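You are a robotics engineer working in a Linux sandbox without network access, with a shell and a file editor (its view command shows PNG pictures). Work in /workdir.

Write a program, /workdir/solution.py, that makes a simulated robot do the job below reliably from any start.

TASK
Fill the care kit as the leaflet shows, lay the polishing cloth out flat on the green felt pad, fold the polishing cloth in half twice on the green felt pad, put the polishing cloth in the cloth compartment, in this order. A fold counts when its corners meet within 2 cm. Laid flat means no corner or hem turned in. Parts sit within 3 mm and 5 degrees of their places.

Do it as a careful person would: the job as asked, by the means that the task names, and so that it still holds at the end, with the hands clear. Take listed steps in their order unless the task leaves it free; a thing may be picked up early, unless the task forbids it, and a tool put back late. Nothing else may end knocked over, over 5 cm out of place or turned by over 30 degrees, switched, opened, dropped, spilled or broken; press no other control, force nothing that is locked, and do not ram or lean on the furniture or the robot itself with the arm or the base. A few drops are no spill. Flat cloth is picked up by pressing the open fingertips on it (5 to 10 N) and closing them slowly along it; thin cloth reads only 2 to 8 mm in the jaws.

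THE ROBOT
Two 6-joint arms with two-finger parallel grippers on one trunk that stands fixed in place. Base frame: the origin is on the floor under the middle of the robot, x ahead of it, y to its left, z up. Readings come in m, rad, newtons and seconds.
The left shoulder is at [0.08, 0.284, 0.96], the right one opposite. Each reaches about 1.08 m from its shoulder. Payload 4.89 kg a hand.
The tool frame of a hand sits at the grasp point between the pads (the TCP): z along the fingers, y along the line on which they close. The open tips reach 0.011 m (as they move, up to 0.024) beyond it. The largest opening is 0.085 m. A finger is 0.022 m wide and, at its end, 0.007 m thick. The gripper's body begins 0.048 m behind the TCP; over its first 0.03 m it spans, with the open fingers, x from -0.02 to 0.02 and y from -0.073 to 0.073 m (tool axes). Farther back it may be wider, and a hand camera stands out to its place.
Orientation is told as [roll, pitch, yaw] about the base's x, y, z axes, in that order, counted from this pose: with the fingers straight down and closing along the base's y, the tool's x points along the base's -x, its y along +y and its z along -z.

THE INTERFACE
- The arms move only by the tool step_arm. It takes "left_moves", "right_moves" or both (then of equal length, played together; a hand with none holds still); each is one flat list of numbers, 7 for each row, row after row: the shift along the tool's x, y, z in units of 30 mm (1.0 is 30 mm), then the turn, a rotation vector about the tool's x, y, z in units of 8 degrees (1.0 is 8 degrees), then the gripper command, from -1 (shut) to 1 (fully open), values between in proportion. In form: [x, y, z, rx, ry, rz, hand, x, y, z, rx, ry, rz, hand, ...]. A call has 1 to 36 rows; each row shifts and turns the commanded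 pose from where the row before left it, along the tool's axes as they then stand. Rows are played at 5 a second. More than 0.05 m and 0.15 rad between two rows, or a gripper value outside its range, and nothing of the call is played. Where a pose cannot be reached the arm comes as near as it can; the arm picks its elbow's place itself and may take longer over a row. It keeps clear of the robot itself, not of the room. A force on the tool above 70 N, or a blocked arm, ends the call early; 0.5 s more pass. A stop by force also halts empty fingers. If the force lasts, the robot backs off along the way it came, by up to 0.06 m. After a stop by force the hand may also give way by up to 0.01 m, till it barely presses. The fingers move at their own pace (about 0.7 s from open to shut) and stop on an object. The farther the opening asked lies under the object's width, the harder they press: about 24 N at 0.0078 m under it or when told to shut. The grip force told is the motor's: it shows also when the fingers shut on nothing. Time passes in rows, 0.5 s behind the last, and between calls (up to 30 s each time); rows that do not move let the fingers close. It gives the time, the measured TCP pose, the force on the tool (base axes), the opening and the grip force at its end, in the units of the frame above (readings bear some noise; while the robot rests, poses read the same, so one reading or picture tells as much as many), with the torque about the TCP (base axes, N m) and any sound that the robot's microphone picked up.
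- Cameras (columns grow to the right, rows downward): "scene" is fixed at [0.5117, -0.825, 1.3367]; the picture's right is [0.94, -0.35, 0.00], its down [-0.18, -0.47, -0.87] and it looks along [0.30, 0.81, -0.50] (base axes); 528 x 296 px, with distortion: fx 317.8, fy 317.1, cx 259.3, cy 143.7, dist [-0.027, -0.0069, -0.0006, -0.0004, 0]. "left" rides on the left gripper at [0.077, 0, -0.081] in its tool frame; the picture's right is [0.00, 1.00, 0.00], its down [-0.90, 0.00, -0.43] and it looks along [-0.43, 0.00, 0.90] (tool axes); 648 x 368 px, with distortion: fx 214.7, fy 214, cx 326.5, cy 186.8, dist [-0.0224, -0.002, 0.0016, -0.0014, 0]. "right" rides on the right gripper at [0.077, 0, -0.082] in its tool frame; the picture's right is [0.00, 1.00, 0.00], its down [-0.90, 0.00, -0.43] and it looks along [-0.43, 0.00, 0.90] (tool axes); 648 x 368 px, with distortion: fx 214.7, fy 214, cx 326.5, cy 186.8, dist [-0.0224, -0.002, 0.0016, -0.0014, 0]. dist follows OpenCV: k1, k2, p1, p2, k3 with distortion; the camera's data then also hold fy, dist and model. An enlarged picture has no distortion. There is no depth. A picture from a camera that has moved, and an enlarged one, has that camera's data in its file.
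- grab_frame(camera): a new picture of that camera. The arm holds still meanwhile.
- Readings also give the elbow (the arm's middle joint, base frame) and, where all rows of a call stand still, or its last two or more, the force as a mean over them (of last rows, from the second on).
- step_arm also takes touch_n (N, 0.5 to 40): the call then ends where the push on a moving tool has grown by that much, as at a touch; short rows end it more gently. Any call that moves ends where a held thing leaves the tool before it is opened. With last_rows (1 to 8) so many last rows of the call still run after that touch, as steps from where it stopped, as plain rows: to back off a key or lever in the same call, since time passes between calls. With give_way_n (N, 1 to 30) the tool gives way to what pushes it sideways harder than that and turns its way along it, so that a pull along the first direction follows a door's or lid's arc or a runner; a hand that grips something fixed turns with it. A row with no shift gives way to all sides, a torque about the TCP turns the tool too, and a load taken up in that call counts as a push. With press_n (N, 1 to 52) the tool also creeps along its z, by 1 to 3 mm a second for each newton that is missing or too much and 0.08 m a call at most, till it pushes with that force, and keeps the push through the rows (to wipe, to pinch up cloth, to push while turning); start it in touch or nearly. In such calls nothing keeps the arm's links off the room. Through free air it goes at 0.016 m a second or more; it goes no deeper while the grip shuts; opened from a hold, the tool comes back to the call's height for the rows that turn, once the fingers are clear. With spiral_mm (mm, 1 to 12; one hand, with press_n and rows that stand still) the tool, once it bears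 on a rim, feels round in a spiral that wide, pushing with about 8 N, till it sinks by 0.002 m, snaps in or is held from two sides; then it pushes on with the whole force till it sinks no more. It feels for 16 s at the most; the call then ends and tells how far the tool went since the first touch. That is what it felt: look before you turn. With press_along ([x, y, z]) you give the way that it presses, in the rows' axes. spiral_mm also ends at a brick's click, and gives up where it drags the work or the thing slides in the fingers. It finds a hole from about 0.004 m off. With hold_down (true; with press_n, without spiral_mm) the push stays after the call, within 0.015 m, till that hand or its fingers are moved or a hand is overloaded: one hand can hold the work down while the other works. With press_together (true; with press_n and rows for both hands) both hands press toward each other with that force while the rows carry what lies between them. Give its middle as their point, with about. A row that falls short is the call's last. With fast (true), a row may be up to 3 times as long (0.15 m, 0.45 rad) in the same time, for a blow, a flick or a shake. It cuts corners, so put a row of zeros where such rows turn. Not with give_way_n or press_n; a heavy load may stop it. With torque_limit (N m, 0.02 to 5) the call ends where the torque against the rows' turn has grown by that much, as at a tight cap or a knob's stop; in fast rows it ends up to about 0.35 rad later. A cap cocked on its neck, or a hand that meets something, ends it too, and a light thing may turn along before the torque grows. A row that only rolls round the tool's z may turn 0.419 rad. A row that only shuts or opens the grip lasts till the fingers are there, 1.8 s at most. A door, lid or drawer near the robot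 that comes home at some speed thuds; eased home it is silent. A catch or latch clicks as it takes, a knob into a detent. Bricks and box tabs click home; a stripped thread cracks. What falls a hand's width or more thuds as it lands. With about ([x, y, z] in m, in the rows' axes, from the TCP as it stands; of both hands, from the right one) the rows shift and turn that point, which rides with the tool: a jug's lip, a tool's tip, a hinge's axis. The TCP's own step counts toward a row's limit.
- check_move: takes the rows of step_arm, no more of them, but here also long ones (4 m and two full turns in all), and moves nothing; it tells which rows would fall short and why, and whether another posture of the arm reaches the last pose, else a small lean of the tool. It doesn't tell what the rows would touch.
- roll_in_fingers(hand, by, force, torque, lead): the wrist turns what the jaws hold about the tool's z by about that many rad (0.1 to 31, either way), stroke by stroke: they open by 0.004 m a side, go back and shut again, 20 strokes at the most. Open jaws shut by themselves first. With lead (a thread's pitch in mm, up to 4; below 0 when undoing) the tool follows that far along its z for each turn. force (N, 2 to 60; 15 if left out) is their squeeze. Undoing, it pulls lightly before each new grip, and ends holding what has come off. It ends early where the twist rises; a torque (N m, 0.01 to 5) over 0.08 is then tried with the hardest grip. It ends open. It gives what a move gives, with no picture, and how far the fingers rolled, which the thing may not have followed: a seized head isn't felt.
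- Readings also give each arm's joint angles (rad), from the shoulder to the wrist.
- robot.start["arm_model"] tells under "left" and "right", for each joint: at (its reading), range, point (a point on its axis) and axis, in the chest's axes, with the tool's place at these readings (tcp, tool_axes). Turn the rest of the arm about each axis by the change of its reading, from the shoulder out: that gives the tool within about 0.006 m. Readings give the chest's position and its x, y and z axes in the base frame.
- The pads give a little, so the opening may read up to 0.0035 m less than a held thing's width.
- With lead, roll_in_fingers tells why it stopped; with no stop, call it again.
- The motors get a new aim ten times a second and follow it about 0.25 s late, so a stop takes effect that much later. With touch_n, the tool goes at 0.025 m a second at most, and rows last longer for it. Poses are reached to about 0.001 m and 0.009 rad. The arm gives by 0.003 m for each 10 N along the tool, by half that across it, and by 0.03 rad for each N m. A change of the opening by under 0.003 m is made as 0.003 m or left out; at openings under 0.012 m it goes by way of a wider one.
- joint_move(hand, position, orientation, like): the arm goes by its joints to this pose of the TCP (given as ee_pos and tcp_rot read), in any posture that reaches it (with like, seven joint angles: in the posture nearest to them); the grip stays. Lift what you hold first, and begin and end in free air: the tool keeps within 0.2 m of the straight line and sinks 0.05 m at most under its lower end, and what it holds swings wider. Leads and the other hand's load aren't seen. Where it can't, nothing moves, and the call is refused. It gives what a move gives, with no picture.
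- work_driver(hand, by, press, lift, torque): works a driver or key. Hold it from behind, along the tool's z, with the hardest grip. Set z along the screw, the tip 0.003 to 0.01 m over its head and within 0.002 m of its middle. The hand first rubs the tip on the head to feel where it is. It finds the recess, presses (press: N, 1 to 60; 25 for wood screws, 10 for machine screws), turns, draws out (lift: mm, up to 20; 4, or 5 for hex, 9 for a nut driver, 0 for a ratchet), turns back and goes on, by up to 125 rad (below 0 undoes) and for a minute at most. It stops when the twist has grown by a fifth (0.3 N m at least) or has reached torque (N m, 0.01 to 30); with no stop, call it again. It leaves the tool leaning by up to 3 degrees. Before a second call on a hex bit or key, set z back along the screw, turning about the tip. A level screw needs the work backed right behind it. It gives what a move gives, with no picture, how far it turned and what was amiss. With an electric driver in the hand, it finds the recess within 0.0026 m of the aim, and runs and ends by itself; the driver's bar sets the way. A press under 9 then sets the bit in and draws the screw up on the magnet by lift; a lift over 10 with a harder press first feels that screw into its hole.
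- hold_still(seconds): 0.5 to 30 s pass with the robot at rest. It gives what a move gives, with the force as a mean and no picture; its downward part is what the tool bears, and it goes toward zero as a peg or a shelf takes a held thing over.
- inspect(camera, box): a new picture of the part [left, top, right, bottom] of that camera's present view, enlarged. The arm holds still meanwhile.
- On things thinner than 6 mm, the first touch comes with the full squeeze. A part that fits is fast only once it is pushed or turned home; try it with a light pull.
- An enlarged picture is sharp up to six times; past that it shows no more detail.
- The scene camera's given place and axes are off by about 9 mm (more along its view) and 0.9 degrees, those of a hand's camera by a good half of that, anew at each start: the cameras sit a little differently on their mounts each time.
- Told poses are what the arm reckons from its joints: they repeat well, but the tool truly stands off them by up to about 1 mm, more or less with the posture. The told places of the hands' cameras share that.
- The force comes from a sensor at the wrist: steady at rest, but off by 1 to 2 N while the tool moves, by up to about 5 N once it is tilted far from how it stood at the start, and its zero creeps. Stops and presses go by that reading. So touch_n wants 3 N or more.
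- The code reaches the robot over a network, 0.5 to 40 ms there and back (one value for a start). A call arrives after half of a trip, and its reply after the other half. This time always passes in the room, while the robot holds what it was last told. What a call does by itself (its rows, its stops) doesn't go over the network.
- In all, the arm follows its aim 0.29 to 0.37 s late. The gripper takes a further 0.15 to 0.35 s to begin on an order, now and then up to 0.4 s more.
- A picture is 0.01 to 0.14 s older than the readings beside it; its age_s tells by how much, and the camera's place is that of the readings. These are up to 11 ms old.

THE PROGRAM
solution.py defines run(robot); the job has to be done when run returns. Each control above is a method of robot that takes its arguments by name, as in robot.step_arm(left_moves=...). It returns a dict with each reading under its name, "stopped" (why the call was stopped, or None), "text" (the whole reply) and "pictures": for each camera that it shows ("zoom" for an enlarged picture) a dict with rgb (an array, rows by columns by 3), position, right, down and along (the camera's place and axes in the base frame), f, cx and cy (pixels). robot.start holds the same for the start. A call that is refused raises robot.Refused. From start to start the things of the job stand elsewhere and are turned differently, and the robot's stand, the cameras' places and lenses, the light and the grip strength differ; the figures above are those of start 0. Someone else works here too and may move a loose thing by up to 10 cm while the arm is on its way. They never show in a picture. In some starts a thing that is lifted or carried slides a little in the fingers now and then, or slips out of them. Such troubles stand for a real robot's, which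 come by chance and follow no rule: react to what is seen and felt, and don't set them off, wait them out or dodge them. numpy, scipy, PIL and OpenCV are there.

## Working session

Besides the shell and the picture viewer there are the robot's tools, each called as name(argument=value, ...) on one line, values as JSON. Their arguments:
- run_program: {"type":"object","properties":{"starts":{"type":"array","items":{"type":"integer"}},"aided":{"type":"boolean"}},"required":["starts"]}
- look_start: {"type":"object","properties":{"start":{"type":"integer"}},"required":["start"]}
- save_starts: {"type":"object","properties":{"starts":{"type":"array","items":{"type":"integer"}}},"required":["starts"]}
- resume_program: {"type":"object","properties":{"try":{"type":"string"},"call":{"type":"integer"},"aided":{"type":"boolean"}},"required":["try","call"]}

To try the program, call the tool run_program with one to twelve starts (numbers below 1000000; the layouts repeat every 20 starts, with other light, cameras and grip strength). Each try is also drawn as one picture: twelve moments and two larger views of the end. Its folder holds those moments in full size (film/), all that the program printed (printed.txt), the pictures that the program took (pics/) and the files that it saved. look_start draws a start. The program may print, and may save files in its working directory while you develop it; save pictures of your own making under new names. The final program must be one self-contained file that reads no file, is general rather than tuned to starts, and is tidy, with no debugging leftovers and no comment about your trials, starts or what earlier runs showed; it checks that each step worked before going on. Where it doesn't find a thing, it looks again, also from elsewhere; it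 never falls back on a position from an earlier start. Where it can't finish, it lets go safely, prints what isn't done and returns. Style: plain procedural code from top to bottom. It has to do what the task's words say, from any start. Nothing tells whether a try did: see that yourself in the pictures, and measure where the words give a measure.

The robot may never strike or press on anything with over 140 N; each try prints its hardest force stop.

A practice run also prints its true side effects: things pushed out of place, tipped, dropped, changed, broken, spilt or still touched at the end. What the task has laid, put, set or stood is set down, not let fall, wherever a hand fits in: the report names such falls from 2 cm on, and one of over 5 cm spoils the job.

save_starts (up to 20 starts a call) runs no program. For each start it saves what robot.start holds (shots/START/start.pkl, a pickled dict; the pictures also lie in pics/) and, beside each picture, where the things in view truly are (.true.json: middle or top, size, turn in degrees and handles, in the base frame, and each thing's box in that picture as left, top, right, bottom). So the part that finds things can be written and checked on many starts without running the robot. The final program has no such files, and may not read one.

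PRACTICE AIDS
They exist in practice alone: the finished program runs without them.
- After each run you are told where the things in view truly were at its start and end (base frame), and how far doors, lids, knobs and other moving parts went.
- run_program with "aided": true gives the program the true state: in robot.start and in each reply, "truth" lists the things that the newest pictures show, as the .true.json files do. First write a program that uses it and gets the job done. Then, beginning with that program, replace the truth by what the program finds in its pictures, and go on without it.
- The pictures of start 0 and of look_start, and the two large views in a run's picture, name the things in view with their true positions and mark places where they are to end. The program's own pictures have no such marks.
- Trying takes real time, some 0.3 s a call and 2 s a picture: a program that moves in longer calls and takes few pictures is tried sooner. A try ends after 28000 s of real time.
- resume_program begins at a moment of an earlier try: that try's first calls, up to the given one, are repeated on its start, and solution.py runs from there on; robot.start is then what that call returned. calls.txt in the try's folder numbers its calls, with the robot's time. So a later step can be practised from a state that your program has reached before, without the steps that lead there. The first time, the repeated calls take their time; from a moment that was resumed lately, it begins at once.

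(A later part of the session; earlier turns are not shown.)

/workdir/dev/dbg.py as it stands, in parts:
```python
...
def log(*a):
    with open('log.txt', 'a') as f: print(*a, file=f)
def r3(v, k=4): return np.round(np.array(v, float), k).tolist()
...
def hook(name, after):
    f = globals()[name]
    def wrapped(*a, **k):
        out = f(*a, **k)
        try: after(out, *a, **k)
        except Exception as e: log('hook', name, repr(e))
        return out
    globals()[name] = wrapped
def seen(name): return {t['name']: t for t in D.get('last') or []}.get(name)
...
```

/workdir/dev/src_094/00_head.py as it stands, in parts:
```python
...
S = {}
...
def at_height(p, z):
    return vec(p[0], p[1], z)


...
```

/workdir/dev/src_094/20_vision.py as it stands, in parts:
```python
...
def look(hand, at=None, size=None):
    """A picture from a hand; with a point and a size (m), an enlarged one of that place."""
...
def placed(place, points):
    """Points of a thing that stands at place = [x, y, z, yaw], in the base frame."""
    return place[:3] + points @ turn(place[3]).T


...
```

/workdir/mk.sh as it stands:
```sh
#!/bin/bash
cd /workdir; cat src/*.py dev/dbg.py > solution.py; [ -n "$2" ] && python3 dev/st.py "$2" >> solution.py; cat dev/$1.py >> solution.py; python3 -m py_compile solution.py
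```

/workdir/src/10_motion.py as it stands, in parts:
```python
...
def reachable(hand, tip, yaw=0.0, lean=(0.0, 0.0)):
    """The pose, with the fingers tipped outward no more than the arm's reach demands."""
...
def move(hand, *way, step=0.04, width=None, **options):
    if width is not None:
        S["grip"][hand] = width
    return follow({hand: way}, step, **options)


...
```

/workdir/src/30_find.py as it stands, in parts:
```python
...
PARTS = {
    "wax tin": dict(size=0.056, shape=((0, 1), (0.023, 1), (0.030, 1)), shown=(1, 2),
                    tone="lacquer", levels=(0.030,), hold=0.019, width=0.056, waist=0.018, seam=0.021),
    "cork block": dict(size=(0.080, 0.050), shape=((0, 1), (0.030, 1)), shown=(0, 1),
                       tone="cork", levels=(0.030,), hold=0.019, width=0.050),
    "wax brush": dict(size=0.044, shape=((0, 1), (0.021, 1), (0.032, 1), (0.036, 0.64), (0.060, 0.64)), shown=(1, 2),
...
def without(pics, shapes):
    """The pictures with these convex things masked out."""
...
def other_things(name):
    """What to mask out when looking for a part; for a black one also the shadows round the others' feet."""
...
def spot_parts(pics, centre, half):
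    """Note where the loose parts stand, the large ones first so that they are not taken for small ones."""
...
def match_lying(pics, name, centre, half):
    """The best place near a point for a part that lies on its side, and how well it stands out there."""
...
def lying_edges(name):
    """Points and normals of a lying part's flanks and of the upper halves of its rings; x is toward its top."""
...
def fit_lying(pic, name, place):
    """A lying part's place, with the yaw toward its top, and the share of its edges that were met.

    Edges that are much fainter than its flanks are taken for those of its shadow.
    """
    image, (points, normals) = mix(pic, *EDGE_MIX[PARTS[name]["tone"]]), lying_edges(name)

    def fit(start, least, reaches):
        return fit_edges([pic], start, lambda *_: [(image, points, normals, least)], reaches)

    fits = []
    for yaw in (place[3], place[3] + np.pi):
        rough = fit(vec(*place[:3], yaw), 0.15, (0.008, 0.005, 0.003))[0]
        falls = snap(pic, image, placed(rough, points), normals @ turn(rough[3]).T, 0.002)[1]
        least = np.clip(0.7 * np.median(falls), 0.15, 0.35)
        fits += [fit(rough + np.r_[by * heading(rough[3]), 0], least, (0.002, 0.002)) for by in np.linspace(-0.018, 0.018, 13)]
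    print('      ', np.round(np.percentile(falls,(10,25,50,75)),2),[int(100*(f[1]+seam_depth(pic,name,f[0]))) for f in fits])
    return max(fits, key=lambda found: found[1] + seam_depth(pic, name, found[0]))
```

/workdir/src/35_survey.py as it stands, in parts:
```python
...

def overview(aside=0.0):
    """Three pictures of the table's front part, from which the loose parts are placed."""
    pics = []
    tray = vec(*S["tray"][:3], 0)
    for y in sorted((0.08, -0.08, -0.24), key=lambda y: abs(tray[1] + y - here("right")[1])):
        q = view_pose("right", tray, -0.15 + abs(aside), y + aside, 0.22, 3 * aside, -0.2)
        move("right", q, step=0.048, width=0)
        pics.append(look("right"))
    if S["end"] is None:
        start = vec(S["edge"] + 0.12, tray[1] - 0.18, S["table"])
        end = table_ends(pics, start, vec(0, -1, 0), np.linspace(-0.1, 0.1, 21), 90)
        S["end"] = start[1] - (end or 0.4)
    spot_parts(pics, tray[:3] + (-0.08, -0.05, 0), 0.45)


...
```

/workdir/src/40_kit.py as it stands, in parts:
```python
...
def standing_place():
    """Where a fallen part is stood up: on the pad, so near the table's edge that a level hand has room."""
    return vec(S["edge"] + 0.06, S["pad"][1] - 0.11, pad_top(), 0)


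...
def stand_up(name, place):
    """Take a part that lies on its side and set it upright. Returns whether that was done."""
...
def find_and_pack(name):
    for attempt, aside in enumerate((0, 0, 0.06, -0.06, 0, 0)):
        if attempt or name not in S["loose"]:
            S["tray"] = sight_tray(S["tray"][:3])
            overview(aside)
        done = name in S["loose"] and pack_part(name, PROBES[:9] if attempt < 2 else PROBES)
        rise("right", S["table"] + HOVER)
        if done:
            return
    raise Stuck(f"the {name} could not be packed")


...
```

View /workdir/v/a.png

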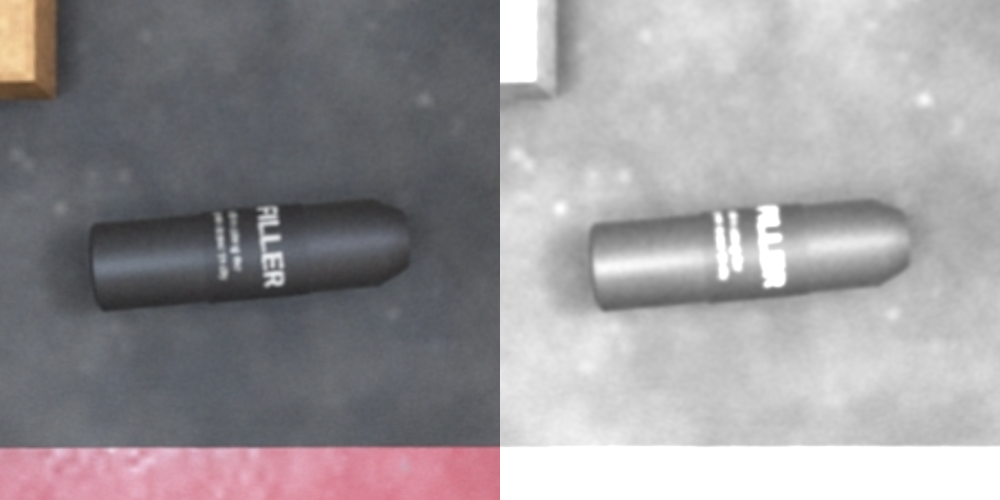

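```bash
cd /workdir; python3 - <<'E'
s=open('src/30_find.py').read()
s=''.join(l for l in s.splitlines(True) if "print('      '" not in l)
open('src/30_find.py','w').write(s)
s=open('src/35_survey.py').read()
s=s.replace('''    spot_parts(pics, tray[:3] + (-0.08, -0.05, 0), 0.45)
''','''    spot_parts(pics, bench_middle(), 0.45)
    return pics


def sight_lying(pics, name):
    """The place of a part that has fallen on its side, or None. What looks like it is seen again from right above."""
    pics = without(pics, other_things(name))
    for _ in range(3):
        score, place = match_lying(pics, name, bench_middle(), 0.45)
        if score < 0.22:
            break
        above = at_height(place, S["table"] + 0.14) + (0.077, 0, 0)
        move("right", reachable("right", above), step=0.048, width=0)
        pic = without([look("right", place[:3], 0.2)], other_things(name))[0]
        found, met = fit_lying(pic, name, match_lying([pic], name, place, 0.08)[1])
        if met > 0.57:
            return found
        pics = without(pics, [placed(place, lying_edges(name)[0])])
    return None
''')
s=s.replace('''def overview(aside''','''def bench_middle():
    return S["tray"][:3] + (-0.08, -0.05, 0)


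def overview(aside''')
open('src/35_survey.py','w').write(s)
s=open('src/40_kit.py').read()
s=s.replace('''            overview(aside)
''','''            pics = overview(aside)
            fallen = sight_lying(pics, name) if "waist" in PARTS[name] else None
            if fallen is not None and stand_up(name, fallen):
                S["loose"][name] = standing_place()
''')
open('src/40_kit.py','w').write(s)
E
cat >> dev/dbg.py <<'E'
hook('fit_lying', lambda o, pic, n, pl: log('   ! lying', n, r3(o[0], 3), round(o[1], 2), seen(n) and seen(n)['centre']))
hook('stand_up', lambda o, n, pl: log('   ! stand_up', n, o))
E
cat dev/x.sh; cat dev/st.py; grep -n "STATE\|left the tool" runs/095_start121/log.txt runs/095_start130/log.txt | cut -c1-150; sed -n '/#30 /,+14p' runs/095_start130/log.txt | cut -c1-150
```

```text
#!/bin/bash
# x.sh template 'params' state
cd /workdir; python3 -c "
import sys; open('dev/r_x.py','w').write(open('dev/$1.tpl').read().replace('PARAMS', sys.argv[1]))" "$2"; ./mk.sh r_x "$3"
import sys,glob,pickle,base64,re,os
out={}
for g in sys.argv[1].split():
    for f in glob.glob('runs/'+g):
        tag=os.path.basename(f)[:-6]; log=open(os.path.dirname(f)+'/log.txt').read()
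        head=log[:log.index('STATE '+tag)]
        t=float(re.findall(r' t=([\d.]+) ',head)[-1]); s=pickle.load(open(f,'rb'))
        out[(t,round(float(s['pad'][0]),2),round(float(s['pad'][1]),2))]=base64.b64encode(pickle.dumps(s)).decode()
print('STATE =',out)
runs/095_start121/log.txt:22:STATE survey 17
runs/095_start121/log.txt:144:#110 t=173.8 carry_part/<genexpr> r q=[0.7767, -0.2027, 0.8686, -0.003, 0.003, 0.004] F=[0.0, -0.1, -0.5] w=0.0 stopped 
runs/095_start130/log.txt:22:STATE survey 17
runs/095_start130/log.txt:38:#30 t=45.2 carry_part/<genexpr> r q=[0.7634, -0.1987, 0.8077, -0.7, -0.0021, -0.0009] F=[0.3, 0.9, -0.5] w=0.0 stopped in
#30 t=45.2 carry_part/<genexpr> r q=[0.7634, -0.1987, 0.8077, -0.7, -0.0021, -0.0009] F=[0.3, 0.9, -0.5] w=0.0 stopped in row 6 (right hand): the held
#31 t=47.0 pack_part/set_grip r q=[0.7632, -0.1987, 0.8076, -0.698, -0.0028, -0.0002] F=[0.4, 0.8, -0.4] w=0.0608  
#32 t=48.1 find_and_pack/rise r q=[0.7633, -0.1987, 0.8571, -0.698, -0.0028, -0.0002] F=[0.4, -0.1, -0.2] w=0.0608  
#33 t=50.0 find_and_pack/sight_tray r q=[0.7118, -0.2693, 0.9792, -0.002, -0.099, 0.0002] F=[0.1, 0.8, -0.2] w=0.0608  
#34 PIC 013_sight_tray right
#35 t=51.9 find_and_pack/overview r q=[0.7112, -0.1897, 0.9596, -0.0027, -0.202, -0.0024] F=[-0.9, 0.1, 0.4] w=0.0  
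#36 PIC 014_overview right
#37 t=53.4 find_and_pack/overview r q=[0.713, -0.35, 0.9586, 0.0065, -0.197, 0.0037] F=[-0.5, 0.4, -0.1] w=0.0  
#38 PIC 015_overview right
#39 t=54.9 find_and_pack/overview r q=[0.7117, -0.5092, 0.96, -0.0002, -0.202, 0.002] F=[-0.4, 0.6, 0.1] w=0.0  
#40 PIC 016_overview right
   spot {'cork block': 1, 'wax tin': 25, 'wax brush': 1, 'oil bottle': 1, 'red wax stick': 1, 'yellow wax stick': 0, 'black wax stick': 1}
   plan {'turn': 0.0, 'along': 0.0, 'width': 0.056, 'lean': 0.0, 'end': -0.698, 'start': -0.698, 'open': 0.076, 'room': 0.003}
#41 t=60.1 pack_part/pick_part r q=[0.7308, -0.1052, 0.8551, -0.7, 0.0041, -0.006] F=[0.3, -0.3, 0.2] w=0.0768  
#42 PIC 017_pick_part right
```

```bash
cd /workdir; ./mk.sh r_full; cp -r src dev/src_103
```

```text
(no output)
```

run_program(starts=[121,130,139,300,303,305,307,309,311,312,314,316], aided=true)

```text
start 121: the program ran to its end; ended at 403 s after 208 calls; force stops 0; side effects: none; picture: runs/103_start121/film.png
truly, at the start (base frame, m): cork block middle [0.743, -0.076, 0.755], turned -88.0 degrees; wax tin middle [0.747, -0.001, 0.756], turned 93.0 degrees; wax brush middle [0.668, -0.162, 0.77], turned -174.0 degrees; oil bottle middle [0.734, -0.317, 0.786], turned 154.0 degrees; yellow wax stick middle [0.839, -0.391, 0.771], turned 150.0 degrees; red wax stick middle [0.675, -0.275, 0.771], turned -86.0 degrees; black wax stick middle [0.673, -0.094, 0.771], turned -63.0 degrees; polishing cloth middle [0.89, 0.503, 0.758], its own corners [[0.814, 0.563, 0.756], [0.79, 0.495, 0.749], [0.984, 0.458, 0.741], [0.955, 0.592, 0.741]], 27% lying open; green felt pad top [0.845, 0.215, 0.743], turned -90.0 degrees; cloth compartment top [0.912, -0.1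, 0.746], turned -90.0 degrees; care kit tray middle [0.912, -0.17, 0.757], turned -90.0 degrees
truly, at the end (base frame, m): cork block middle [0.882, -0.237, 0.761], turned -90.0 degrees; wax tin middle [0.971, -0.238, 0.762], turned 93.0 degrees; wax brush middle [0.971, -0.304, 0.776], turned 170.0 degrees; oil bottle middle [0.916, -0.303, 0.792], turned 148.0 degrees; yellow wax stick middle [0.835, -0.28, 0.777], turned 149.0 degrees; red wax stick middle [0.835, -0.318, 0.777], turned -86.0 degrees; black wax stick middle [0.867, -0.301, 0.777], turned -63.0 degrees; polishing cloth middle [0.919, -0.096, 0.749], its own corners [[0.849, -0.02, 0.747], [0.852, -0.029, 0.75], [0.862, -0.02, 0.747], [0.852, -0.023, 0.747]], 26% lying open; green felt pad top [0.845, 0.215, 0.743], turned -90.0 degrees; cloth compartment top [0.912, -0.098, 0.746], turned -90.0 degrees; care kit tray middle [0.912, -0.168, 0.757], turned -90.0 degrees
The job is done.
= kit 197 probes 1511111 worst 2
= flat True draws 1 strokes 3 ((0.751, 0.98), [290, 294, 294, 295, 413, 416])
= pinch True [0.0019, 0.0019]
= strip True [0.27, 0.153] 0.955 (0.765, [[-2, 10, 5], [-6, 1, 4], [-291, 4, -16], 'max', 11])
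= hem True [0.0019, 0.0019]
= packet True [0.149, 0.154] 0.952 (0.767, [[-2, 8, 1], [8, -2, 0], [-8, -1, 2], 'max', 14])
= slid 0.015 [[0, 9, 1], [6, -2, 0], [-3, 0, 2], 'max', 9]
= crease True 0.0033
= end True [[-3, 9, -3], [-10, -3, 0], [6, 3, -2], 'max', 14]
403 709

start 130: the program ran to its end; ended at 428 s after 232 calls; force stops 0; side effects: none; picture: runs/103_start130/film.png
truly, at the start (base frame, m): cork block middle [0.698, -0.188, 0.755], turned -95.0 degrees; wax tin middle [0.645, -0.095, 0.756], turned -58.0 degrees; wax brush middle [0.684, -0.551, 0.77], turned -96.0 degrees; oil bottle middle [0.675, -0.259, 0.786], turned -121.0 degrees; yellow wax stick middle [0.71, -0.388, 0.771], turned -129.0 degrees; red wax stick middle [0.71, -0.329, 0.771], turned -61.0 degrees; black wax stick middle [0.617, -0.228, 0.771], turned 140.0 degrees; polishing cloth middle [0.843, 0.473, 0.758], its own corners [[0.76, 0.499, 0.742], [0.764, 0.425, 0.755], [0.949, 0.477, 0.741], [0.847, 0.566, 0.741]], 26% lying open; green felt pad top [0.795, 0.115, 0.743], turned -90.0 degrees; cloth compartment top [0.862, -0.2, 0.746], turned -90.0 degrees
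truly, at the end (base frame, m): cork block middle [0.831, -0.336, 0.761], turned -90.0 degrees; wax tin middle [0.92, -0.338, 0.762], turned -58.0 degrees; wax brush middle [0.923, -0.402, 0.776], turned -100.0 degrees; oil bottle middle [0.866, -0.401, 0.792], turned -123.0 degrees; yellow wax stick middle [0.786, -0.38, 0.777], turned -129.0 degrees; red wax stick middle [0.785, -0.418, 0.777], turned -61.0 degrees; black wax stick middle [0.819, -0.4, 0.777], turned 141.0 degrees; polishing cloth middle [0.867, -0.195, 0.749], its own corners [[0.792, -0.124, 0.749], [0.794, -0.133, 0.75], [0.803, -0.128, 0.747], [0.795, -0.127, 0.747]], 27% lying open; green felt pad top [0.795, 0.115, 0.743], turned -90.0 degrees; cloth compartment top [0.862, -0.197, 0.746], turned -90.0 degrees; care kit tray middle [0.862, -0.267, 0.757], turned -90.0 degrees
The job is done.
! sight_tray [0.8624, -0.2665, 0.7393, 0.0012]
! lying oil bottle [0.665, -0.259, 0.739, 0.098] 0.17 [0.675, -0.259, 0.786]
! #83 t=127.6 carry_part/<genexpr> r q=[0.6766,  w=0.0218 stopped in row 5 (right hand): the held thing left the tool;
! sight_tray [0.8622, -0.2665, 0.7393, 0.0006]
! lying oil bottle [0.645, -0.257, 0.739, 3.139] 0.17 [0.672, -0.258, 0.786]
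= kit 225 probes 1131111 worst 1
= flat True draws 1 strokes 3 ((0.752, 0.98), [289, 293, 295, 296, 414, 416])
= pinch True [0.0019, 0.0019]
= strip True [0.271, 0.15] 0.984 (0.757, [[-1, 15, 0], [-4, 12, 3], [-292, 2, -14], 'max', 15])
= hem True [0.0019, 0.0019]
= packet True [0.151, 0.151] 0.957 (0.757, [[-1, 14, 0], [3, 8, -1], [-1, -1, 4], 'max', 14])
= slid 0.012 [[-2, 13, 0], [6, 3, -1], [-2, 1, 4], 'max', 13]
= crease True 0.0035
= end True [[-2, 9, -1], [-8, 1, 0], [6, 1, -2], 'max', 12]
428 748

start 139: the program ran to its end; ended at 134 s after 92 calls; force stops 0; side effects: none; picture: runs/103_start139/film.png
truly, at the start (base frame, m): cork block middle [0.748, -0.152, 0.755], turned -114.0 degrees; wax tin middle [0.676, -0.061, 0.756], turned -94.0 degrees; wax brush middle [0.672, -0.253, 0.77], turned 28.0 degrees; oil bottle middle [0.756, -0.291, 0.786], turned 53.0 degrees; yellow wax stick middle [0.814, -0.483, 0.771], turned 130.0 degrees; red wax stick middle [0.735, -0.043, 0.771], turned 24.0 degrees; black wax stick middle [0.811, -0.436, 0.771], turned -11.0 degrees; polishing cloth middle [0.932, 0.45, 0.757], its own corners [[0.825, 0.445, 0.742], [0.858, 0.377, 0.748], [1.022, 0.483, 0.741], [0.915, 0.553, 0.741]], 28% lying open; green felt pad top [0.845, 0.165, 0.743], turned -90.0 degrees; cloth compartment top [0.912, -0.15, 0.746], turned -90.0 degrees
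truly, at the end (base frame, m): cork block middle [0.83, -0.225, 0.789], turned -94.0 degrees; wax tin middle [0.971, -0.29, 0.762], turned -94.0 degrees; wax brush middle [0.672, -0.253, 0.77], turned 28.0 degrees; oil bottle middle [0.756, -0.291, 0.786], turned 53.0 degrees; yellow wax stick middle [0.814, -0.483, 0.771], turned 130.0 degrees; red wax stick middle [0.735, -0.043, 0.771], turned 24.0 degrees; black wax stick middle [0.811, -0.436, 0.771], turned -11.0 degrees; polishing cloth middle [0.932, 0.45, 0.757], its own corners [[0.825, 0.445, 0.742], [0.858, 0.377, 0.748], [1.022, 0.483, 0.741], [0.915, 0.553, 0.741]], 28% lying open; green felt pad top [0.845, 0.165, 0.743], turned -90.0 degrees; cloth compartment top [0.912, -0.15, 0.746], turned -90.0 degrees; care kit tray middle [0.912, -0.22, 0.757], turned -90.0 degrees
Stopped, as the cork block could not be packed. Not done: fill the care kit; lay the cloth out flat; fold the cloth twice; put the cloth in its compartment.
! #39 t=64.4 pack_part/pick_part r q=[0.7482, -  w=0.0699 stopped in row 5 (right hand): the force on the tool changed
! sight_tray [0.912, -0.2228, 0.739, -0.0042]
! #55 t=88.8 carry_part/<genexpr> r q=[0.8992,   w=0.016 stopped in row 8 (right hand): the held thing left the tool; 
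! sight_tray [0.9125, -0.2228, 0.739, -0.0054]
! sight_tray [0.9127, -0.2229, 0.739, -0.0069]
! sight_tray [0.9126, -0.2227, 0.739, -0.0048]
! sight_tray [0.9123, -0.2229, 0.739, -0.005]
134 169

start 300: the program ran to its end; ended at 396 s after 202 calls; force stops 0; side effects: none; picture: runs/103_start300/film.png
truly, at the start (base frame, m): cork block middle [0.742, -0.123, 0.755], turned 178.0 degrees; wax tin middle [0.687, -0.008, 0.756], turned -85.0 degrees; wax brush middle [0.757, -0.22, 0.77], turned -63.0 degrees; oil bottle middle [0.757, -0.307, 0.786], turned -105.0 degrees; yellow wax stick middle [0.7, -0.277, 0.771], turned -88.0 degrees; red wax stick middle [0.686, -0.15, 0.771], turned 168.0 degrees; black wax stick middle [0.776, -0.425, 0.771], turned 149.0 degrees; polishing cloth middle [0.948, 0.533, 0.757], its own corners [[0.846, 0.575, 0.741], [0.845, 0.498, 0.75], [1.034, 0.529, 0.741], [0.968, 0.628, 0.742]], 30% lying open; green felt pad top [0.845, 0.215, 0.743], turned -90.0 degrees; cloth compartment top [0.912, -0.1, 0.746], turned -90.0 degrees; care kit tray middle [0.912, -0.17, 0.757], turned -90.0 degrees
truly, at the end (base frame, m): cork block middle [0.882, -0.238, 0.761], turned 90.0 degrees; wax tin middle [0.97, -0.239, 0.762], turned -84.0 degrees; wax brush middle [0.972, -0.304, 0.776], turned -63.0 degrees; oil bottle middle [0.916, -0.303, 0.792], turned -105.0 degrees; yellow wax stick middle [0.835, -0.281, 0.777], turned -88.0 degrees; red wax stick middle [0.835, -0.32, 0.777], turned 169.0 degrees; black wax stick middle [0.869, -0.301, 0.777], turned 149.0 degrees; polishing cloth middle [0.919, -0.096, 0.749], its own corners [[0.846, -0.022, 0.748], [0.846, -0.035, 0.751], [0.858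, -0.023, 0.747], [0.848, -0.029, 0.747]], 27% lying open; green felt pad top [0.845, 0.215, 0.743], turned -90.0 degrees; cloth compartment top [0.912, -0.099, 0.746], turned -90.0 degrees; care kit tray middle [0.912, -0.169, 0.757], turned -90.0 degrees
The job is done.
= kit 187 probes 1311111 worst 1
= flat True draws 1 strokes 3 ((0.753, 0.98), [291, 293, 295, 296, 414, 416])
= pinch True [0.0024, 0.0017]
= strip True [0.27, 0.153] 0.946 (0.765, [[-4, 13, 0], [-9, -3, 5], [-292, 6, -14], 'max', 14])
= hem True [0.002, 0.002]
= packet True [0.156, 0.155] 0.928 (0.765, [[-4, 14, 0], [5, -5, -1], [0, 2, 4], 'max', 15])
= slid 0.016 [[-4, 14, 0], [11, -6, -2], [-2, 2, 4], 'max', 16]
= crease True 0.0031
= end True [[0, 13, -3], [-10, -6, 0], [7, 2, -2], 'max', 17]
396 701

start 303: the program ran to its end; ended at 378 s after 194 calls; force stops 0; side effects: none; picture: runs/103_start303/film.png
truly, at the start (base frame, m): cork block middle [0.653, -0.134, 0.755], turned -90.0 degrees; wax tin middle [0.653, -0.056, 0.756], turned 169.0 degrees; wax brush middle [0.694, -0.377, 0.77], turned 8.0 degrees; oil bottle middle [0.668, -0.221, 0.786], turned -110.0 degrees; yellow wax stick middle [0.636, -0.363, 0.771], turned -131.0 degrees; red wax stick middle [0.735, -0.537, 0.771], turned -172.0 degrees; black wax stick middle [0.673, -0.459, 0.771], turned -133.0 degrees; polishing cloth middle [0.787, 0.511, 0.757], its own corners [[0.694, 0.546, 0.741], [0.695, 0.467, 0.749], [0.872, 0.515, 0.741], [0.86, 0.607, 0.743]], 28% lying open; green felt pad top [0.795, 0.165, 0.743], turned -90.0 degrees; cloth compartment top [0.862, -0.15, 0.746], turned -90.0 degrees; care kit tray middle [0.862, -0.22, 0.757], turned -90.0 degrees
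truly, at the end (base frame, m): cork block middle [0.831, -0.287, 0.761], turned -90.0 degrees; wax tin middle [0.919, -0.288, 0.762], turned 169.0 degrees; wax brush middle [0.922, -0.353, 0.776], turned 8.0 degrees; oil bottle middle [0.864, -0.353, 0.792], turned -111.0 degrees; yellow wax stick middle [0.785, -0.331, 0.777], turned -131.0 degrees; red wax stick middle [0.785, -0.369, 0.777], turned -173.0 degrees; black wax stick middle [0.819, -0.349, 0.777], turned -133.0 degrees; polishing cloth middle [0.867, -0.146, 0.749], its own corners [[0.794, -0.075, 0.747], [0.796, -0.08, 0.751], [0.807, -0.073, 0.747], [0.798, -0.077, 0.747]], 27% lying open; green felt pad top [0.795, 0.165, 0.743], turned -90.0 degrees; cloth compartment top [0.862, -0.148, 0.746], turned -90.0 degrees; care kit tray middle [0.862, -0.218, 0.757], turned -90.0 degrees
The job is done.
= kit 172 probes 1111111 worst 2
= flat True draws 1 strokes 3 ((0.751, 0.98), [289, 294, 295, 296, 414, 416])
= pinch True [0.002, 0.002]
= strip True [0.27, 0.15] 0.984 (0.757, [[1, 8, 0], [-5, 4, 8], [-293, 0, -11], 'max', 10])
= hem True [0.002, 0.002]
= packet True [0.148, 0.151] 0.962 (0.756, [[0, 7, 0], [2, 4, -2], [-2, 0, 2], 'max', 7])
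= slid 0.013 [[0, 6, 0], [6, -2, -2], [-3, 3, 2], 'max', 10]
= crease True 0.0029
= end True [[-2, 5, -4], [-9, -4, 0], [8, 2, -2], 'max', 14]
378 645

start 305: the program ran to its end; ended at 382 s after 194 calls; force stops 0; side effects: none; picture: runs/103_start305/film.png
truly, at the start (base frame, m): cork block middle [0.66, -0.166, 0.755], turned 94.0 degrees; wax tin middle [0.7, -0.092, 0.756], turned -87.0 degrees; wax brush middle [0.716, -0.259, 0.77], turned -115.0 degrees; oil bottle middle [0.668, -0.332, 0.786], turned 10.0 degrees; yellow wax stick middle [0.65, -0.481, 0.771], turned 3.0 degrees; red wax stick middle [0.663, -0.244, 0.771], turned 84.0 degrees; black wax stick middle [0.647, -0.393, 0.771], turned 97.0 degrees; polishing cloth middle [0.795, 0.476, 0.756], its own corners [[0.686, 0.485, 0.741], [0.709, 0.412, 0.75], [0.871, 0.496, 0.741], [0.841, 0.581, 0.741]], 29% lying open; green felt pad top [0.795, 0.115, 0.743], turned -90.0 degrees; cloth compartment top [0.862, -0.2, 0.746], turned -90.0 degrees; care kit tray middle [0.862, -0.27, 0.757], turned -90.0 degrees
truly, at the end (base frame, m): cork block middle [0.833, -0.337, 0.761], turned 90.0 degrees; wax tin middle [0.92, -0.339, 0.762], turned -87.0 degrees; wax brush middle [0.921, -0.404, 0.776], turned -116.0 degrees; oil bottle middle [0.866, -0.403, 0.792], turned 10.0 degrees; yellow wax stick middle [0.786, -0.38, 0.777], turned 3.0 degrees; red wax stick middle [0.786, -0.419, 0.777], turned 83.0 degrees; black wax stick middle [0.819, -0.399, 0.777], turned 96.0 degrees; polishing cloth middle [0.864, -0.196, 0.749], its own corners [[0.791, -0.126, 0.747], [0.794, -0.129, 0.752], [0.801, -0.124, 0.747], [0.793, -0.128, 0.747]], 26% lying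 open; green felt pad top [0.795, 0.115, 0.743], turned -90.0 degrees; cloth compartment top [0.863, -0.198, 0.746], turned -90.0 degrees; care kit tray middle [0.862, -0.268, 0.757], turned -90.0 degrees
The job is done.
= kit 178 probes 1111111 worst 1
= flat True draws 1 strokes 3 ((0.753, 0.98), [290, 292, 293, 294, 412, 415])
= pinch True [0.002, 0.002]
= strip True [0.27, 0.151] 0.986 (0.756, [[2, 3, 1], [-2, 2, 7], [-293, -6, -12], 'max', 8])
= hem True [0.002, 0.002]
= packet True [0.147, 0.152] 0.976 (0.757, [[2, 3, 1], [3, 2, -1], [-4, 0, 2], 'max', 8])
= slid 0.011 [[2, 4, 1], [4, 0, -1], [-3, 1, 2], 'max', 6]
= crease True 0.0036
= end True [[-3, 3, -5], [-8, -4, 0], [4, 2, -2], 'max', 10]
382 652

start 307: the program ran to its end; ended at 425 s after 237 calls; force stops 0; side effects: none; picture: runs/103_start307/film.png
truly, at the start (base frame, m): cork block middle [0.669, -0.192, 0.755], turned 106.0 degrees; wax tin middle [0.67, -0.067, 0.756], turned -107.0 degrees; wax brush middle [0.696, -0.291, 0.77], turned -3.0 degrees; oil bottle middle [0.779, -0.436, 0.786], turned -110.0 degrees; yellow wax stick middle [0.691, -0.342, 0.771], turned -128.0 degrees; red wax stick middle [0.73, -0.413, 0.771], turned 91.0 degrees; black wax stick middle [0.66, -0.5, 0.771], turned 45.0 degrees; polishing cloth middle [0.806, 0.419, 0.756], its own corners [[0.698, 0.436, 0.747], [0.721, 0.362, 0.749], [0.902, 0.429, 0.741], [0.87, 0.509, 0.741]], 29% lying open; green felt pad top [0.795, 0.165, 0.743], turned -90.0 degrees; cloth compartment top [0.862, -0.15, 0.746], turned -90.0 degrees; care kit tray middle [0.862, -0.22, 0.757], turned -90.0 degrees
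truly, at the end (base frame, m): cork block middle [0.832, -0.287, 0.761], turned 90.0 degrees; wax tin middle [0.919, -0.288, 0.762], turned -107.0 degrees; wax brush middle [0.921, -0.353, 0.776], turned -18.0 degrees; oil bottle middle [0.865, -0.353, 0.792], turned -102.0 degrees; yellow wax stick middle [0.785, -0.33, 0.777], turned -127.0 degrees; red wax stick middle [0.785, -0.369, 0.777], turned 91.0 degrees; black wax stick middle [0.817, -0.35, 0.777], turned 45.0 degrees; polishing cloth middle [0.867, -0.145, 0.749], its own corners [[0.792, -0.076, 0.749], [0.797, -0.079, 0.751], [0.805, -0.075, 0.747], [0.797, -0.075, 0.748]], 27% lying open; green felt pad top [0.795, 0.165, 0.743], turned -90.0 degrees; cloth compartment top [0.862, -0.148, 0.746], turned -90.0 degrees; care kit tray middle [0.862, -0.218, 0.757], turned -90.0 degrees
The job is done.
! lying wax tin [0.683, -0.086, 0.739, 2.151] 0.0 [0.67, -0.067, 0.756]
! lying wax tin [0.691, -0.078, 0.739, 2.611] 0.0 [0.67, -0.067, 0.756]
! #79 t=123.3 carry_part/<genexpr> r q=[0.7784,  w=0.0 stopped in row 4 (right hand): the held thing left the tool; th
! sight_tray [0.8616, -0.2174, 0.7392, -0.0035]
! lying oil bottle [0.768, -0.434, 0.739, 0.394] 0.17 [0.778, -0.431, 0.786]
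= kit 228 probes 1111115 worst 2
= flat True draws 1 strokes 3 ((0.751, 0.99), [292, 292, 293, 295, 412, 416])
= pinch True [0.002, 0.002]
= strip True [0.272, 0.151] 0.981 (0.758, [[4, 5, 0], [-2, 10, 9], [-293, -8, -12], 'max', 14])
= hem True [0.002, 0.002]
= packet True [0.15, 0.153] 0.96 (0.759, [[2, 4, 1], [2, 9, -2], [4, 0, 2], 'max', 9])
= slid 0.013 [[2, 4, 1], [5, 5, -1], [-2, 0, 2], 'max', 7]
= crease True 0.0027
= end True [[-5, 3, -2], [-8, 0, 1], [6, 2, -2], 'max', 13]
426 766

start 309: the program ran to its end; ended at 393 s after 202 calls; force stops 0; side effects: none; picture: runs/103_start309/film.png
truly, at the start (base frame, m): cork block middle [0.683, -0.308, 0.755], turned -81.0 degrees; wax tin middle [0.653, -0.19, 0.756], turned -100.0 degrees; wax brush middle [0.663, -0.402, 0.77], turned 107.0 degrees; oil bottle middle [0.723, -0.177, 0.786], turned -174.0 degrees; yellow wax stick middle [0.704, -0.62, 0.771], turned 46.0 degrees; red wax stick middle [0.72, -0.23, 0.771], turned -95.0 degrees; black wax stick middle [0.698, -0.546, 0.771], turned -170.0 degrees; polishing cloth middle [0.758, 0.36, 0.756], its own corners [[0.654, 0.396, 0.743], [0.664, 0.324, 0.751], [0.854, 0.337, 0.741], [0.802, 0.465, 0.741]], 30% lying open; green felt pad top [0.795, 0.065, 0.743], turned -90.0 degrees; cloth compartment top [0.862, -0.25, 0.746], turned -90.0 degrees
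truly, at the end (base frame, m): cork block middle [0.832, -0.387, 0.761], turned -90.0 degrees; wax tin middle [0.92, -0.389, 0.762], turned -100.0 degrees; wax brush middle [0.921, -0.454, 0.776], turned 107.0 degrees; oil bottle middle [0.865, -0.453, 0.792], turned -174.0 degrees; yellow wax stick middle [0.786, -0.431, 0.777], turned 46.0 degrees; red wax stick middle [0.786, -0.469, 0.777], turned -96.0 degrees; black wax stick middle [0.818, -0.451, 0.777], turned -171.0 degrees; polishing cloth middle [0.866, -0.247, 0.749], its own corners [[0.793, -0.176, 0.747], [0.794, -0.181, 0.751], [0.805, -0.174, 0.747], [0.796, -0.178, 0.747]], 27% lying open; green felt pad top [0.795, 0.065, 0.743], turned -90.0 degrees; cloth compartment top [0.862, -0.249, 0.746], turned -90.0 degrees; care kit tray middle [0.862, -0.319, 0.757], turned -90.0 degrees
The job is done.
= kit 190 probes 1111113 worst 2
= flat True draws 1 strokes 3 ((0.753, 0.98), [290, 291, 294, 295, 413, 414])
= pinch True [0.002, 0.002]
= strip True [0.267, 0.151] 0.975 (0.755, [[-5, 7, 7], [-6, 1, 3], [-290, 5, -19], 'max', 11])
= hem True [0.002, 0.002]
= packet True [0.149, 0.15] 0.958 (0.755, [[-2, 5, 0], [7, -1, -1], [-2, 0, 4], 'max', 8])
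= slid 0.014 [[-3, 5, 0], [7, -4, 0], [-2, 2, 3], 'max', 10]
= crease True 0.0032
= end True [[-1, 5, -4], [-9, -4, 0], [7, 2, -2], 'max', 14]
393 709

start 311: the program ran to its end; ended at 140 s after 109 calls; force stops 0; side effects: none; picture: runs/103_start311/film.png
truly, at the start (base frame, m): cork block middle [0.687, -0.068, 0.755], turned -80.0 degrees; wax tin middle [0.674, -0.245, 0.756], turned -44.0 degrees; wax brush middle [0.73, -0.421, 0.77], turned -133.0 degrees; oil bottle middle [0.691, -0.147, 0.786], turned -55.0 degrees; yellow wax stick middle [0.627, -0.153, 0.771], turned -46.0 degrees; red wax stick middle [0.636, -0.349, 0.771], turned -123.0 degrees; black wax stick middle [0.728, -0.326, 0.771], turned -25.0 degrees; polishing cloth middle [0.772, 0.597, 0.755], its own corners [[0.661, 0.58, 0.741], [0.707, 0.512, 0.748], [0.853, 0.634, 0.741], [0.731, 0.681, 0.741]], 33% lying open; green felt pad top [0.795, 0.215, 0.743], turned -90.0 degrees; cloth compartment top [0.862, -0.1, 0.746], turned -90.0 degrees; care kit tray middle [0.862, -0.17, 0.757], turned -90.0 degrees
truly, at the end (base frame, m): cork block middle [0.687, -0.068, 0.755], turned -80.0 degrees; wax tin middle [0.674, -0.245, 0.756], turned -44.0 degrees; wax brush middle [0.73, -0.421, 0.77], turned -133.0 degrees; oil bottle middle [0.691, -0.147, 0.786], turned -55.0 degrees; yellow wax stick middle [0.627, -0.153, 0.771], turned -46.0 degrees; red wax stick middle [0.636, -0.349, 0.771], turned -123.0 degrees; black wax stick middle [0.728, -0.326, 0.771], turned -25.0 degrees; polishing cloth middle [0.772, 0.597, 0.755], its own corners [[0.661, 0.58, 0.741], [0.707, 0.512, 0.748], [0.853, 0.634, 0.741], [0.731, 0.681, 0.741]],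 33% lying open; green felt pad top [0.795, 0.215, 0.743], turned -90.0 degrees; cloth compartment top [0.862, -0.1, 0.746], turned -90.0 degrees; care kit tray middle [0.862, -0.17, 0.757], turned -90.0 degrees
Stopped, as the wax tin could not be packed. Not done: fill the care kit; lay the cloth out flat; fold the cloth twice; put the cloth in its compartment.
! lying wax tin [0.675, -0.069, 0.741, 3.089] 0.21 [0.674, -0.245, 0.756]
! lying wax tin [0.714, -0.066, 0.741, 0.16] 0.35 [0.674, -0.245, 0.756]
! lying wax tin [0.677, -0.084, 0.741, 4.878] 0.36 [0.674, -0.245, 0.756]
! lying wax tin [0.726, -0.426, 0.741, 3.161] 0.2 [0.674, -0.245, 0.756]
! lying wax tin [0.718, -0.065, 0.741, 0.152] 0.35 [0.674, -0.245, 0.756]
! lying wax tin [0.677, -0.083, 0.741, 4.875] 0.31 [0.674, -0.245, 0.756]
! lying wax tin [0.677, -0.084, 0.741, 4.877] 0.35 [0.674, -0.245, 0.756]
! lying wax tin [0.716, -0.065, 0.741, 0.16] 0.33 [0.674, -0.245, 0.756]
! lying wax tin [0.671, -0.067, 0.741, 3.304] 0.41 [0.674, -0.245, 0.756]
! lying wax tin [0.657, -0.069, 0.741, 3.296] 0.35 [0.674, -0.245, 0.756]
! lying wax tin [0.716, -0.065, 0.741, 0.161] 0.33 [0.674, -0.245, 0.756]
! lying wax tin [0.682, -0.067, 0.741, 3.082] 0.2 [0.674, -0.245, 0.756]
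! lying wax tin [0.737, -0.425, 0.741, 0.043] 0.2 [0.674, -0.245, 0.756]
! lying wax tin [0.677, -0.084, 0.741, 4.875] 0.35 [0.674, -0.245, 0.756]
! lying wax tin [0.717, -0.065, 0.741, 0.154] 0.35 [0.674, -0.245, 0.756]
! lying wax tin [0.748, -0.427, 0.741, 3.075] 0.0 [0.674, -0.245, 0.756]
! lying wax tin [0.718, -0.065, 0.741, 0.151] 0.35 [0.674, -0.245, 0.756]
! lying wax tin [0.701, -0.078, 0.741, 4.87] 0.36 [0.674, -0.245, 0.756]
140 186

start 312: the program ran to its end; ended at 394 s after 194 calls; force stops 0; side effects: none; picture: runs/103_start312/film.png
truly, at the start (base frame, m): cork block middle [0.693, -0.183, 0.755], turned -90.0 degrees; wax tin middle [0.608, -0.107, 0.756], turned 171.0 degrees; wax brush middle [0.687, -0.263, 0.77], turned -115.0 degrees; oil bottle middle [0.705, -0.106, 0.786], turned -70.0 degrees; yellow wax stick middle [0.617, -0.214, 0.771], turned -132.0 degrees; red wax stick middle [0.688, -0.433, 0.771], turned 63.0 degrees; black wax stick middle [0.63, -0.259, 0.771], turned 6.0 degrees; polishing cloth middle [0.754, 0.422, 0.755], its own corners [[0.666, 0.444, 0.741], [0.669, 0.364, 0.75], [0.848, 0.44, 0.741], [0.768, 0.529, 0.741]], 28% lying open; green felt pad top [0.795, 0.115, 0.743], turned -90.0 degrees; cloth compartment top [0.862, -0.2, 0.746], turned -90.0 degrees; care kit tray middle [0.862, -0.27, 0.757], turned -90.0 degrees
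truly, at the end (base frame, m): cork block middle [0.832, -0.337, 0.761], turned -90.0 degrees; wax tin middle [0.92, -0.34, 0.762], turned 171.0 degrees; wax brush middle [0.922, -0.405, 0.776], turned -115.0 degrees; oil bottle middle [0.866, -0.404, 0.792], turned -70.0 degrees; yellow wax stick middle [0.787, -0.383, 0.777], turned -106.0 degrees; red wax stick middle [0.786, -0.421, 0.777], turned 63.0 degrees; black wax stick middle [0.819, -0.402, 0.777], turned 6.0 degrees; polishing cloth middle [0.864, -0.202, 0.749], its own corners [[0.787, -0.135, 0.747], [0.789, -0.141, 0.75], [0.8, -0.134, 0.747], [0.79, -0.137, 0.747]], 26% lying open; green felt pad top [0.795, 0.115, 0.743], turned -90.0 degrees; cloth compartment top [0.862, -0.2, 0.746], turned -90.0 degrees; care kit tray middle [0.862, -0.27, 0.757], turned -90.0 degrees
The job is done.
= kit 190 probes 1111111 worst 1
= flat True draws 1 strokes 3 ((0.751, 0.99), [290, 295, 296, 296, 416, 416])
= pinch True [0.002, 0.002]
= strip True [0.27, 0.15] 0.979 (0.76, [[-4, 14, 0], [-6, 3, 5], [-293, 0, -14], 'max', 15])
= hem True [0.002, 0.002]
= packet True [0.151, 0.151] 0.953 (0.759, [[-3, 14, 0], [7, 0, -1], [-6, 4, 2], 'max', 16])
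= slid 0.012 [[-2, 13, 1], [6, -1, -1], [-5, 4, 2], 'max', 15]
= crease True 0.0036
= end True [[-2, 6, -3], [-10, -3, 0], [7, 2, -2], 'max', 13]
394 654

start 314: the program ran to its end; ended at 385 s after 206 calls; force stops 0; side effects: none; picture: runs/103_start314/film.png
truly, at the start (base frame, m): cork block middle [0.66, -0.125, 0.755], turned 68.0 degrees; wax tin middle [0.701, -0.293, 0.756], turned 47.0 degrees; wax brush middle [0.713, -0.377, 0.77], turned -84.0 degrees; oil bottle middle [0.769, -0.482, 0.786], turned -110.0 degrees; yellow wax stick middle [0.635, -0.289, 0.771], turned 92.0 degrees; red wax stick middle [0.773, -0.532, 0.771], turned 103.0 degrees; black wax stick middle [0.706, -0.501, 0.771], turned 132.0 degrees; polishing cloth middle [0.752, 0.403, 0.755], its own corners [[0.633, 0.423, 0.743], [0.657, 0.356, 0.751], [0.837, 0.411, 0.741], [0.787, 0.506, 0.745]], 30% lying open; green felt pad top [0.795, 0.115, 0.743], turned -90.0 degrees; cloth compartment top [0.862, -0.2, 0.746], turned -90.0 degrees; care kit tray middle [0.862, -0.27, 0.757], turned -90.0 degrees
truly, at the end (base frame, m): cork block middle [0.833, -0.336, 0.761], turned 90.0 degrees; wax tin middle [0.919, -0.338, 0.762], turned 47.0 degrees; wax brush middle [0.922, -0.402, 0.776], turned -85.0 degrees; oil bottle middle [0.865, -0.401, 0.792], turned -111.0 degrees; yellow wax stick middle [0.786, -0.379, 0.777], turned 91.0 degrees; red wax stick middle [0.785, -0.418, 0.777], turned 103.0 degrees; black wax stick middle [0.818, -0.398, 0.777], turned 132.0 degrees; polishing cloth middle [0.869, -0.197, 0.749], its own corners [[0.796, -0.125, 0.748], [0.797, -0.131, 0.75], [0.808, -0.124, 0.747], [0.8, -0.129, 0.747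]], 27% lying open; green felt pad top [0.795, 0.115, 0.743], turned -90.0 degrees; cloth compartment top [0.863, -0.197, 0.746], turned -90.0 degrees; care kit tray middle [0.863, -0.267, 0.757], turned -90.0 degrees
The job is done.
! sight_tray [0.8622, -0.2666, 0.7397, -0.0113]
! lying red wax stick [0.766, -0.509, 0.74, 5.013] 0.24 [0.773, -0.532, 0.771]
= kit 182 probes 1111111 worst 2
= flat True draws 1 strokes 3 ((0.753, 0.98), [289, 293, 293, 295, 412, 416])
= pinch True [0.0019, 0.0019]
= strip True [0.27, 0.151] 0.983 (0.757, [[-3, 11, 0], [-5, 2, 6], [-293, 2, -12], 'max', 11])
= hem True [0.0019, 0.0019]
= packet True [0.148, 0.153] 0.957 (0.757, [[-2, 8, 0], [2, 1, -1], [-8, 4, 2], 'max', 13])
= slid 0.013 [[-2, 9, 0], [2, -1, -1], [-5, 4, 2], 'max', 12]
= crease True 0.0029
= end True [[-1, 6, -2], [-8, -5, 0], [8, 2, -2], 'max', 13]
385 680

start 316: the program ran to its end; ended at 376 s after 194 calls; force stops 0; side effects: none; picture: runs/103_start316/film.png
truly, at the start (base frame, m): cork block middle [0.695, -0.23, 0.755], turned -97.0 degrees; wax tin middle [0.709, -0.096, 0.756], turned -87.0 degrees; wax brush middle [0.7, -0.333, 0.77], turned 81.0 degrees; oil bottle middle [0.651, -0.428, 0.786], turned 133.0 degrees; yellow wax stick middle [0.61, -0.147, 0.771], turned -110.0 degrees; red wax stick middle [0.636, -0.313, 0.771], turned 164.0 degrees; black wax stick middle [0.688, -0.171, 0.771], turned 1.0 degrees; polishing cloth middle [0.785, 0.488, 0.756], its own corners [[0.712, 0.532, 0.748], [0.69, 0.456, 0.749], [0.881, 0.455, 0.741], [0.826, 0.576, 0.744]], 31% lying open; green felt pad top [0.795, 0.115, 0.743], turned -90.0 degrees; cloth compartment top [0.862, -0.2, 0.746], turned -90.0 degrees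; care kit tray middle [0.862, -0.27, 0.757], turned -90.0 degrees
truly, at the end (base frame, m): cork block middle [0.832, -0.337, 0.761], turned -90.0 degrees; wax tin middle [0.921, -0.337, 0.762], turned -86.0 degrees; wax brush middle [0.922, -0.402, 0.776], turned 80.0 degrees; oil bottle middle [0.866, -0.401, 0.792], turned 133.0 degrees; yellow wax stick middle [0.787, -0.381, 0.777], turned -110.0 degrees; red wax stick middle [0.786, -0.418, 0.777], turned 165.0 degrees; black wax stick middle [0.819, -0.399, 0.777], turned 2.0 degrees; polishing cloth middle [0.866, -0.197, 0.749], its own corners [[0.79, -0.129, 0.748], [0.794, -0.131, 0.753], [0.802, -0.126, 0.747], [0.793, -0.133, 0.747]], 27% lying open; green felt pad top [0.795, 0.115, 0.743], turned -90.0 degrees; cloth compartment top [0.862, -0.198, 0.746], turned -90.0 degrees; care kit tray middle [0.862, -0.268, 0.757], turned -90.0 degrees
The job is done.
= kit 172 probes 1111111 worst 2
= flat True draws 1 strokes 3 ((0.755, 0.98), [288, 288, 294, 294, 408, 415])
= pinch True [0.0019, 0.0019]
= strip True [0.271, 0.151] 0.97 (0.753, [[-1, 5, 5], [-5, -3, 5], [-290, -5, -19], 'max', 8])
= hem True [0.0019, 0.0019]
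= packet True [0.15, 0.151] 0.954 (0.755, [[-2, 4, 1], [5, -3, 0], [0, -2, 4], 'max', 7])
= slid 0.01 [[-1, 3, 0], [5, -4, 0], [-1, 0, 4], 'max', 6]
= crease True 0.0032
= end True [[-4, 2, -5], [-9, -7, 0], [6, 0, -4], 'max', 12]
376 694
```

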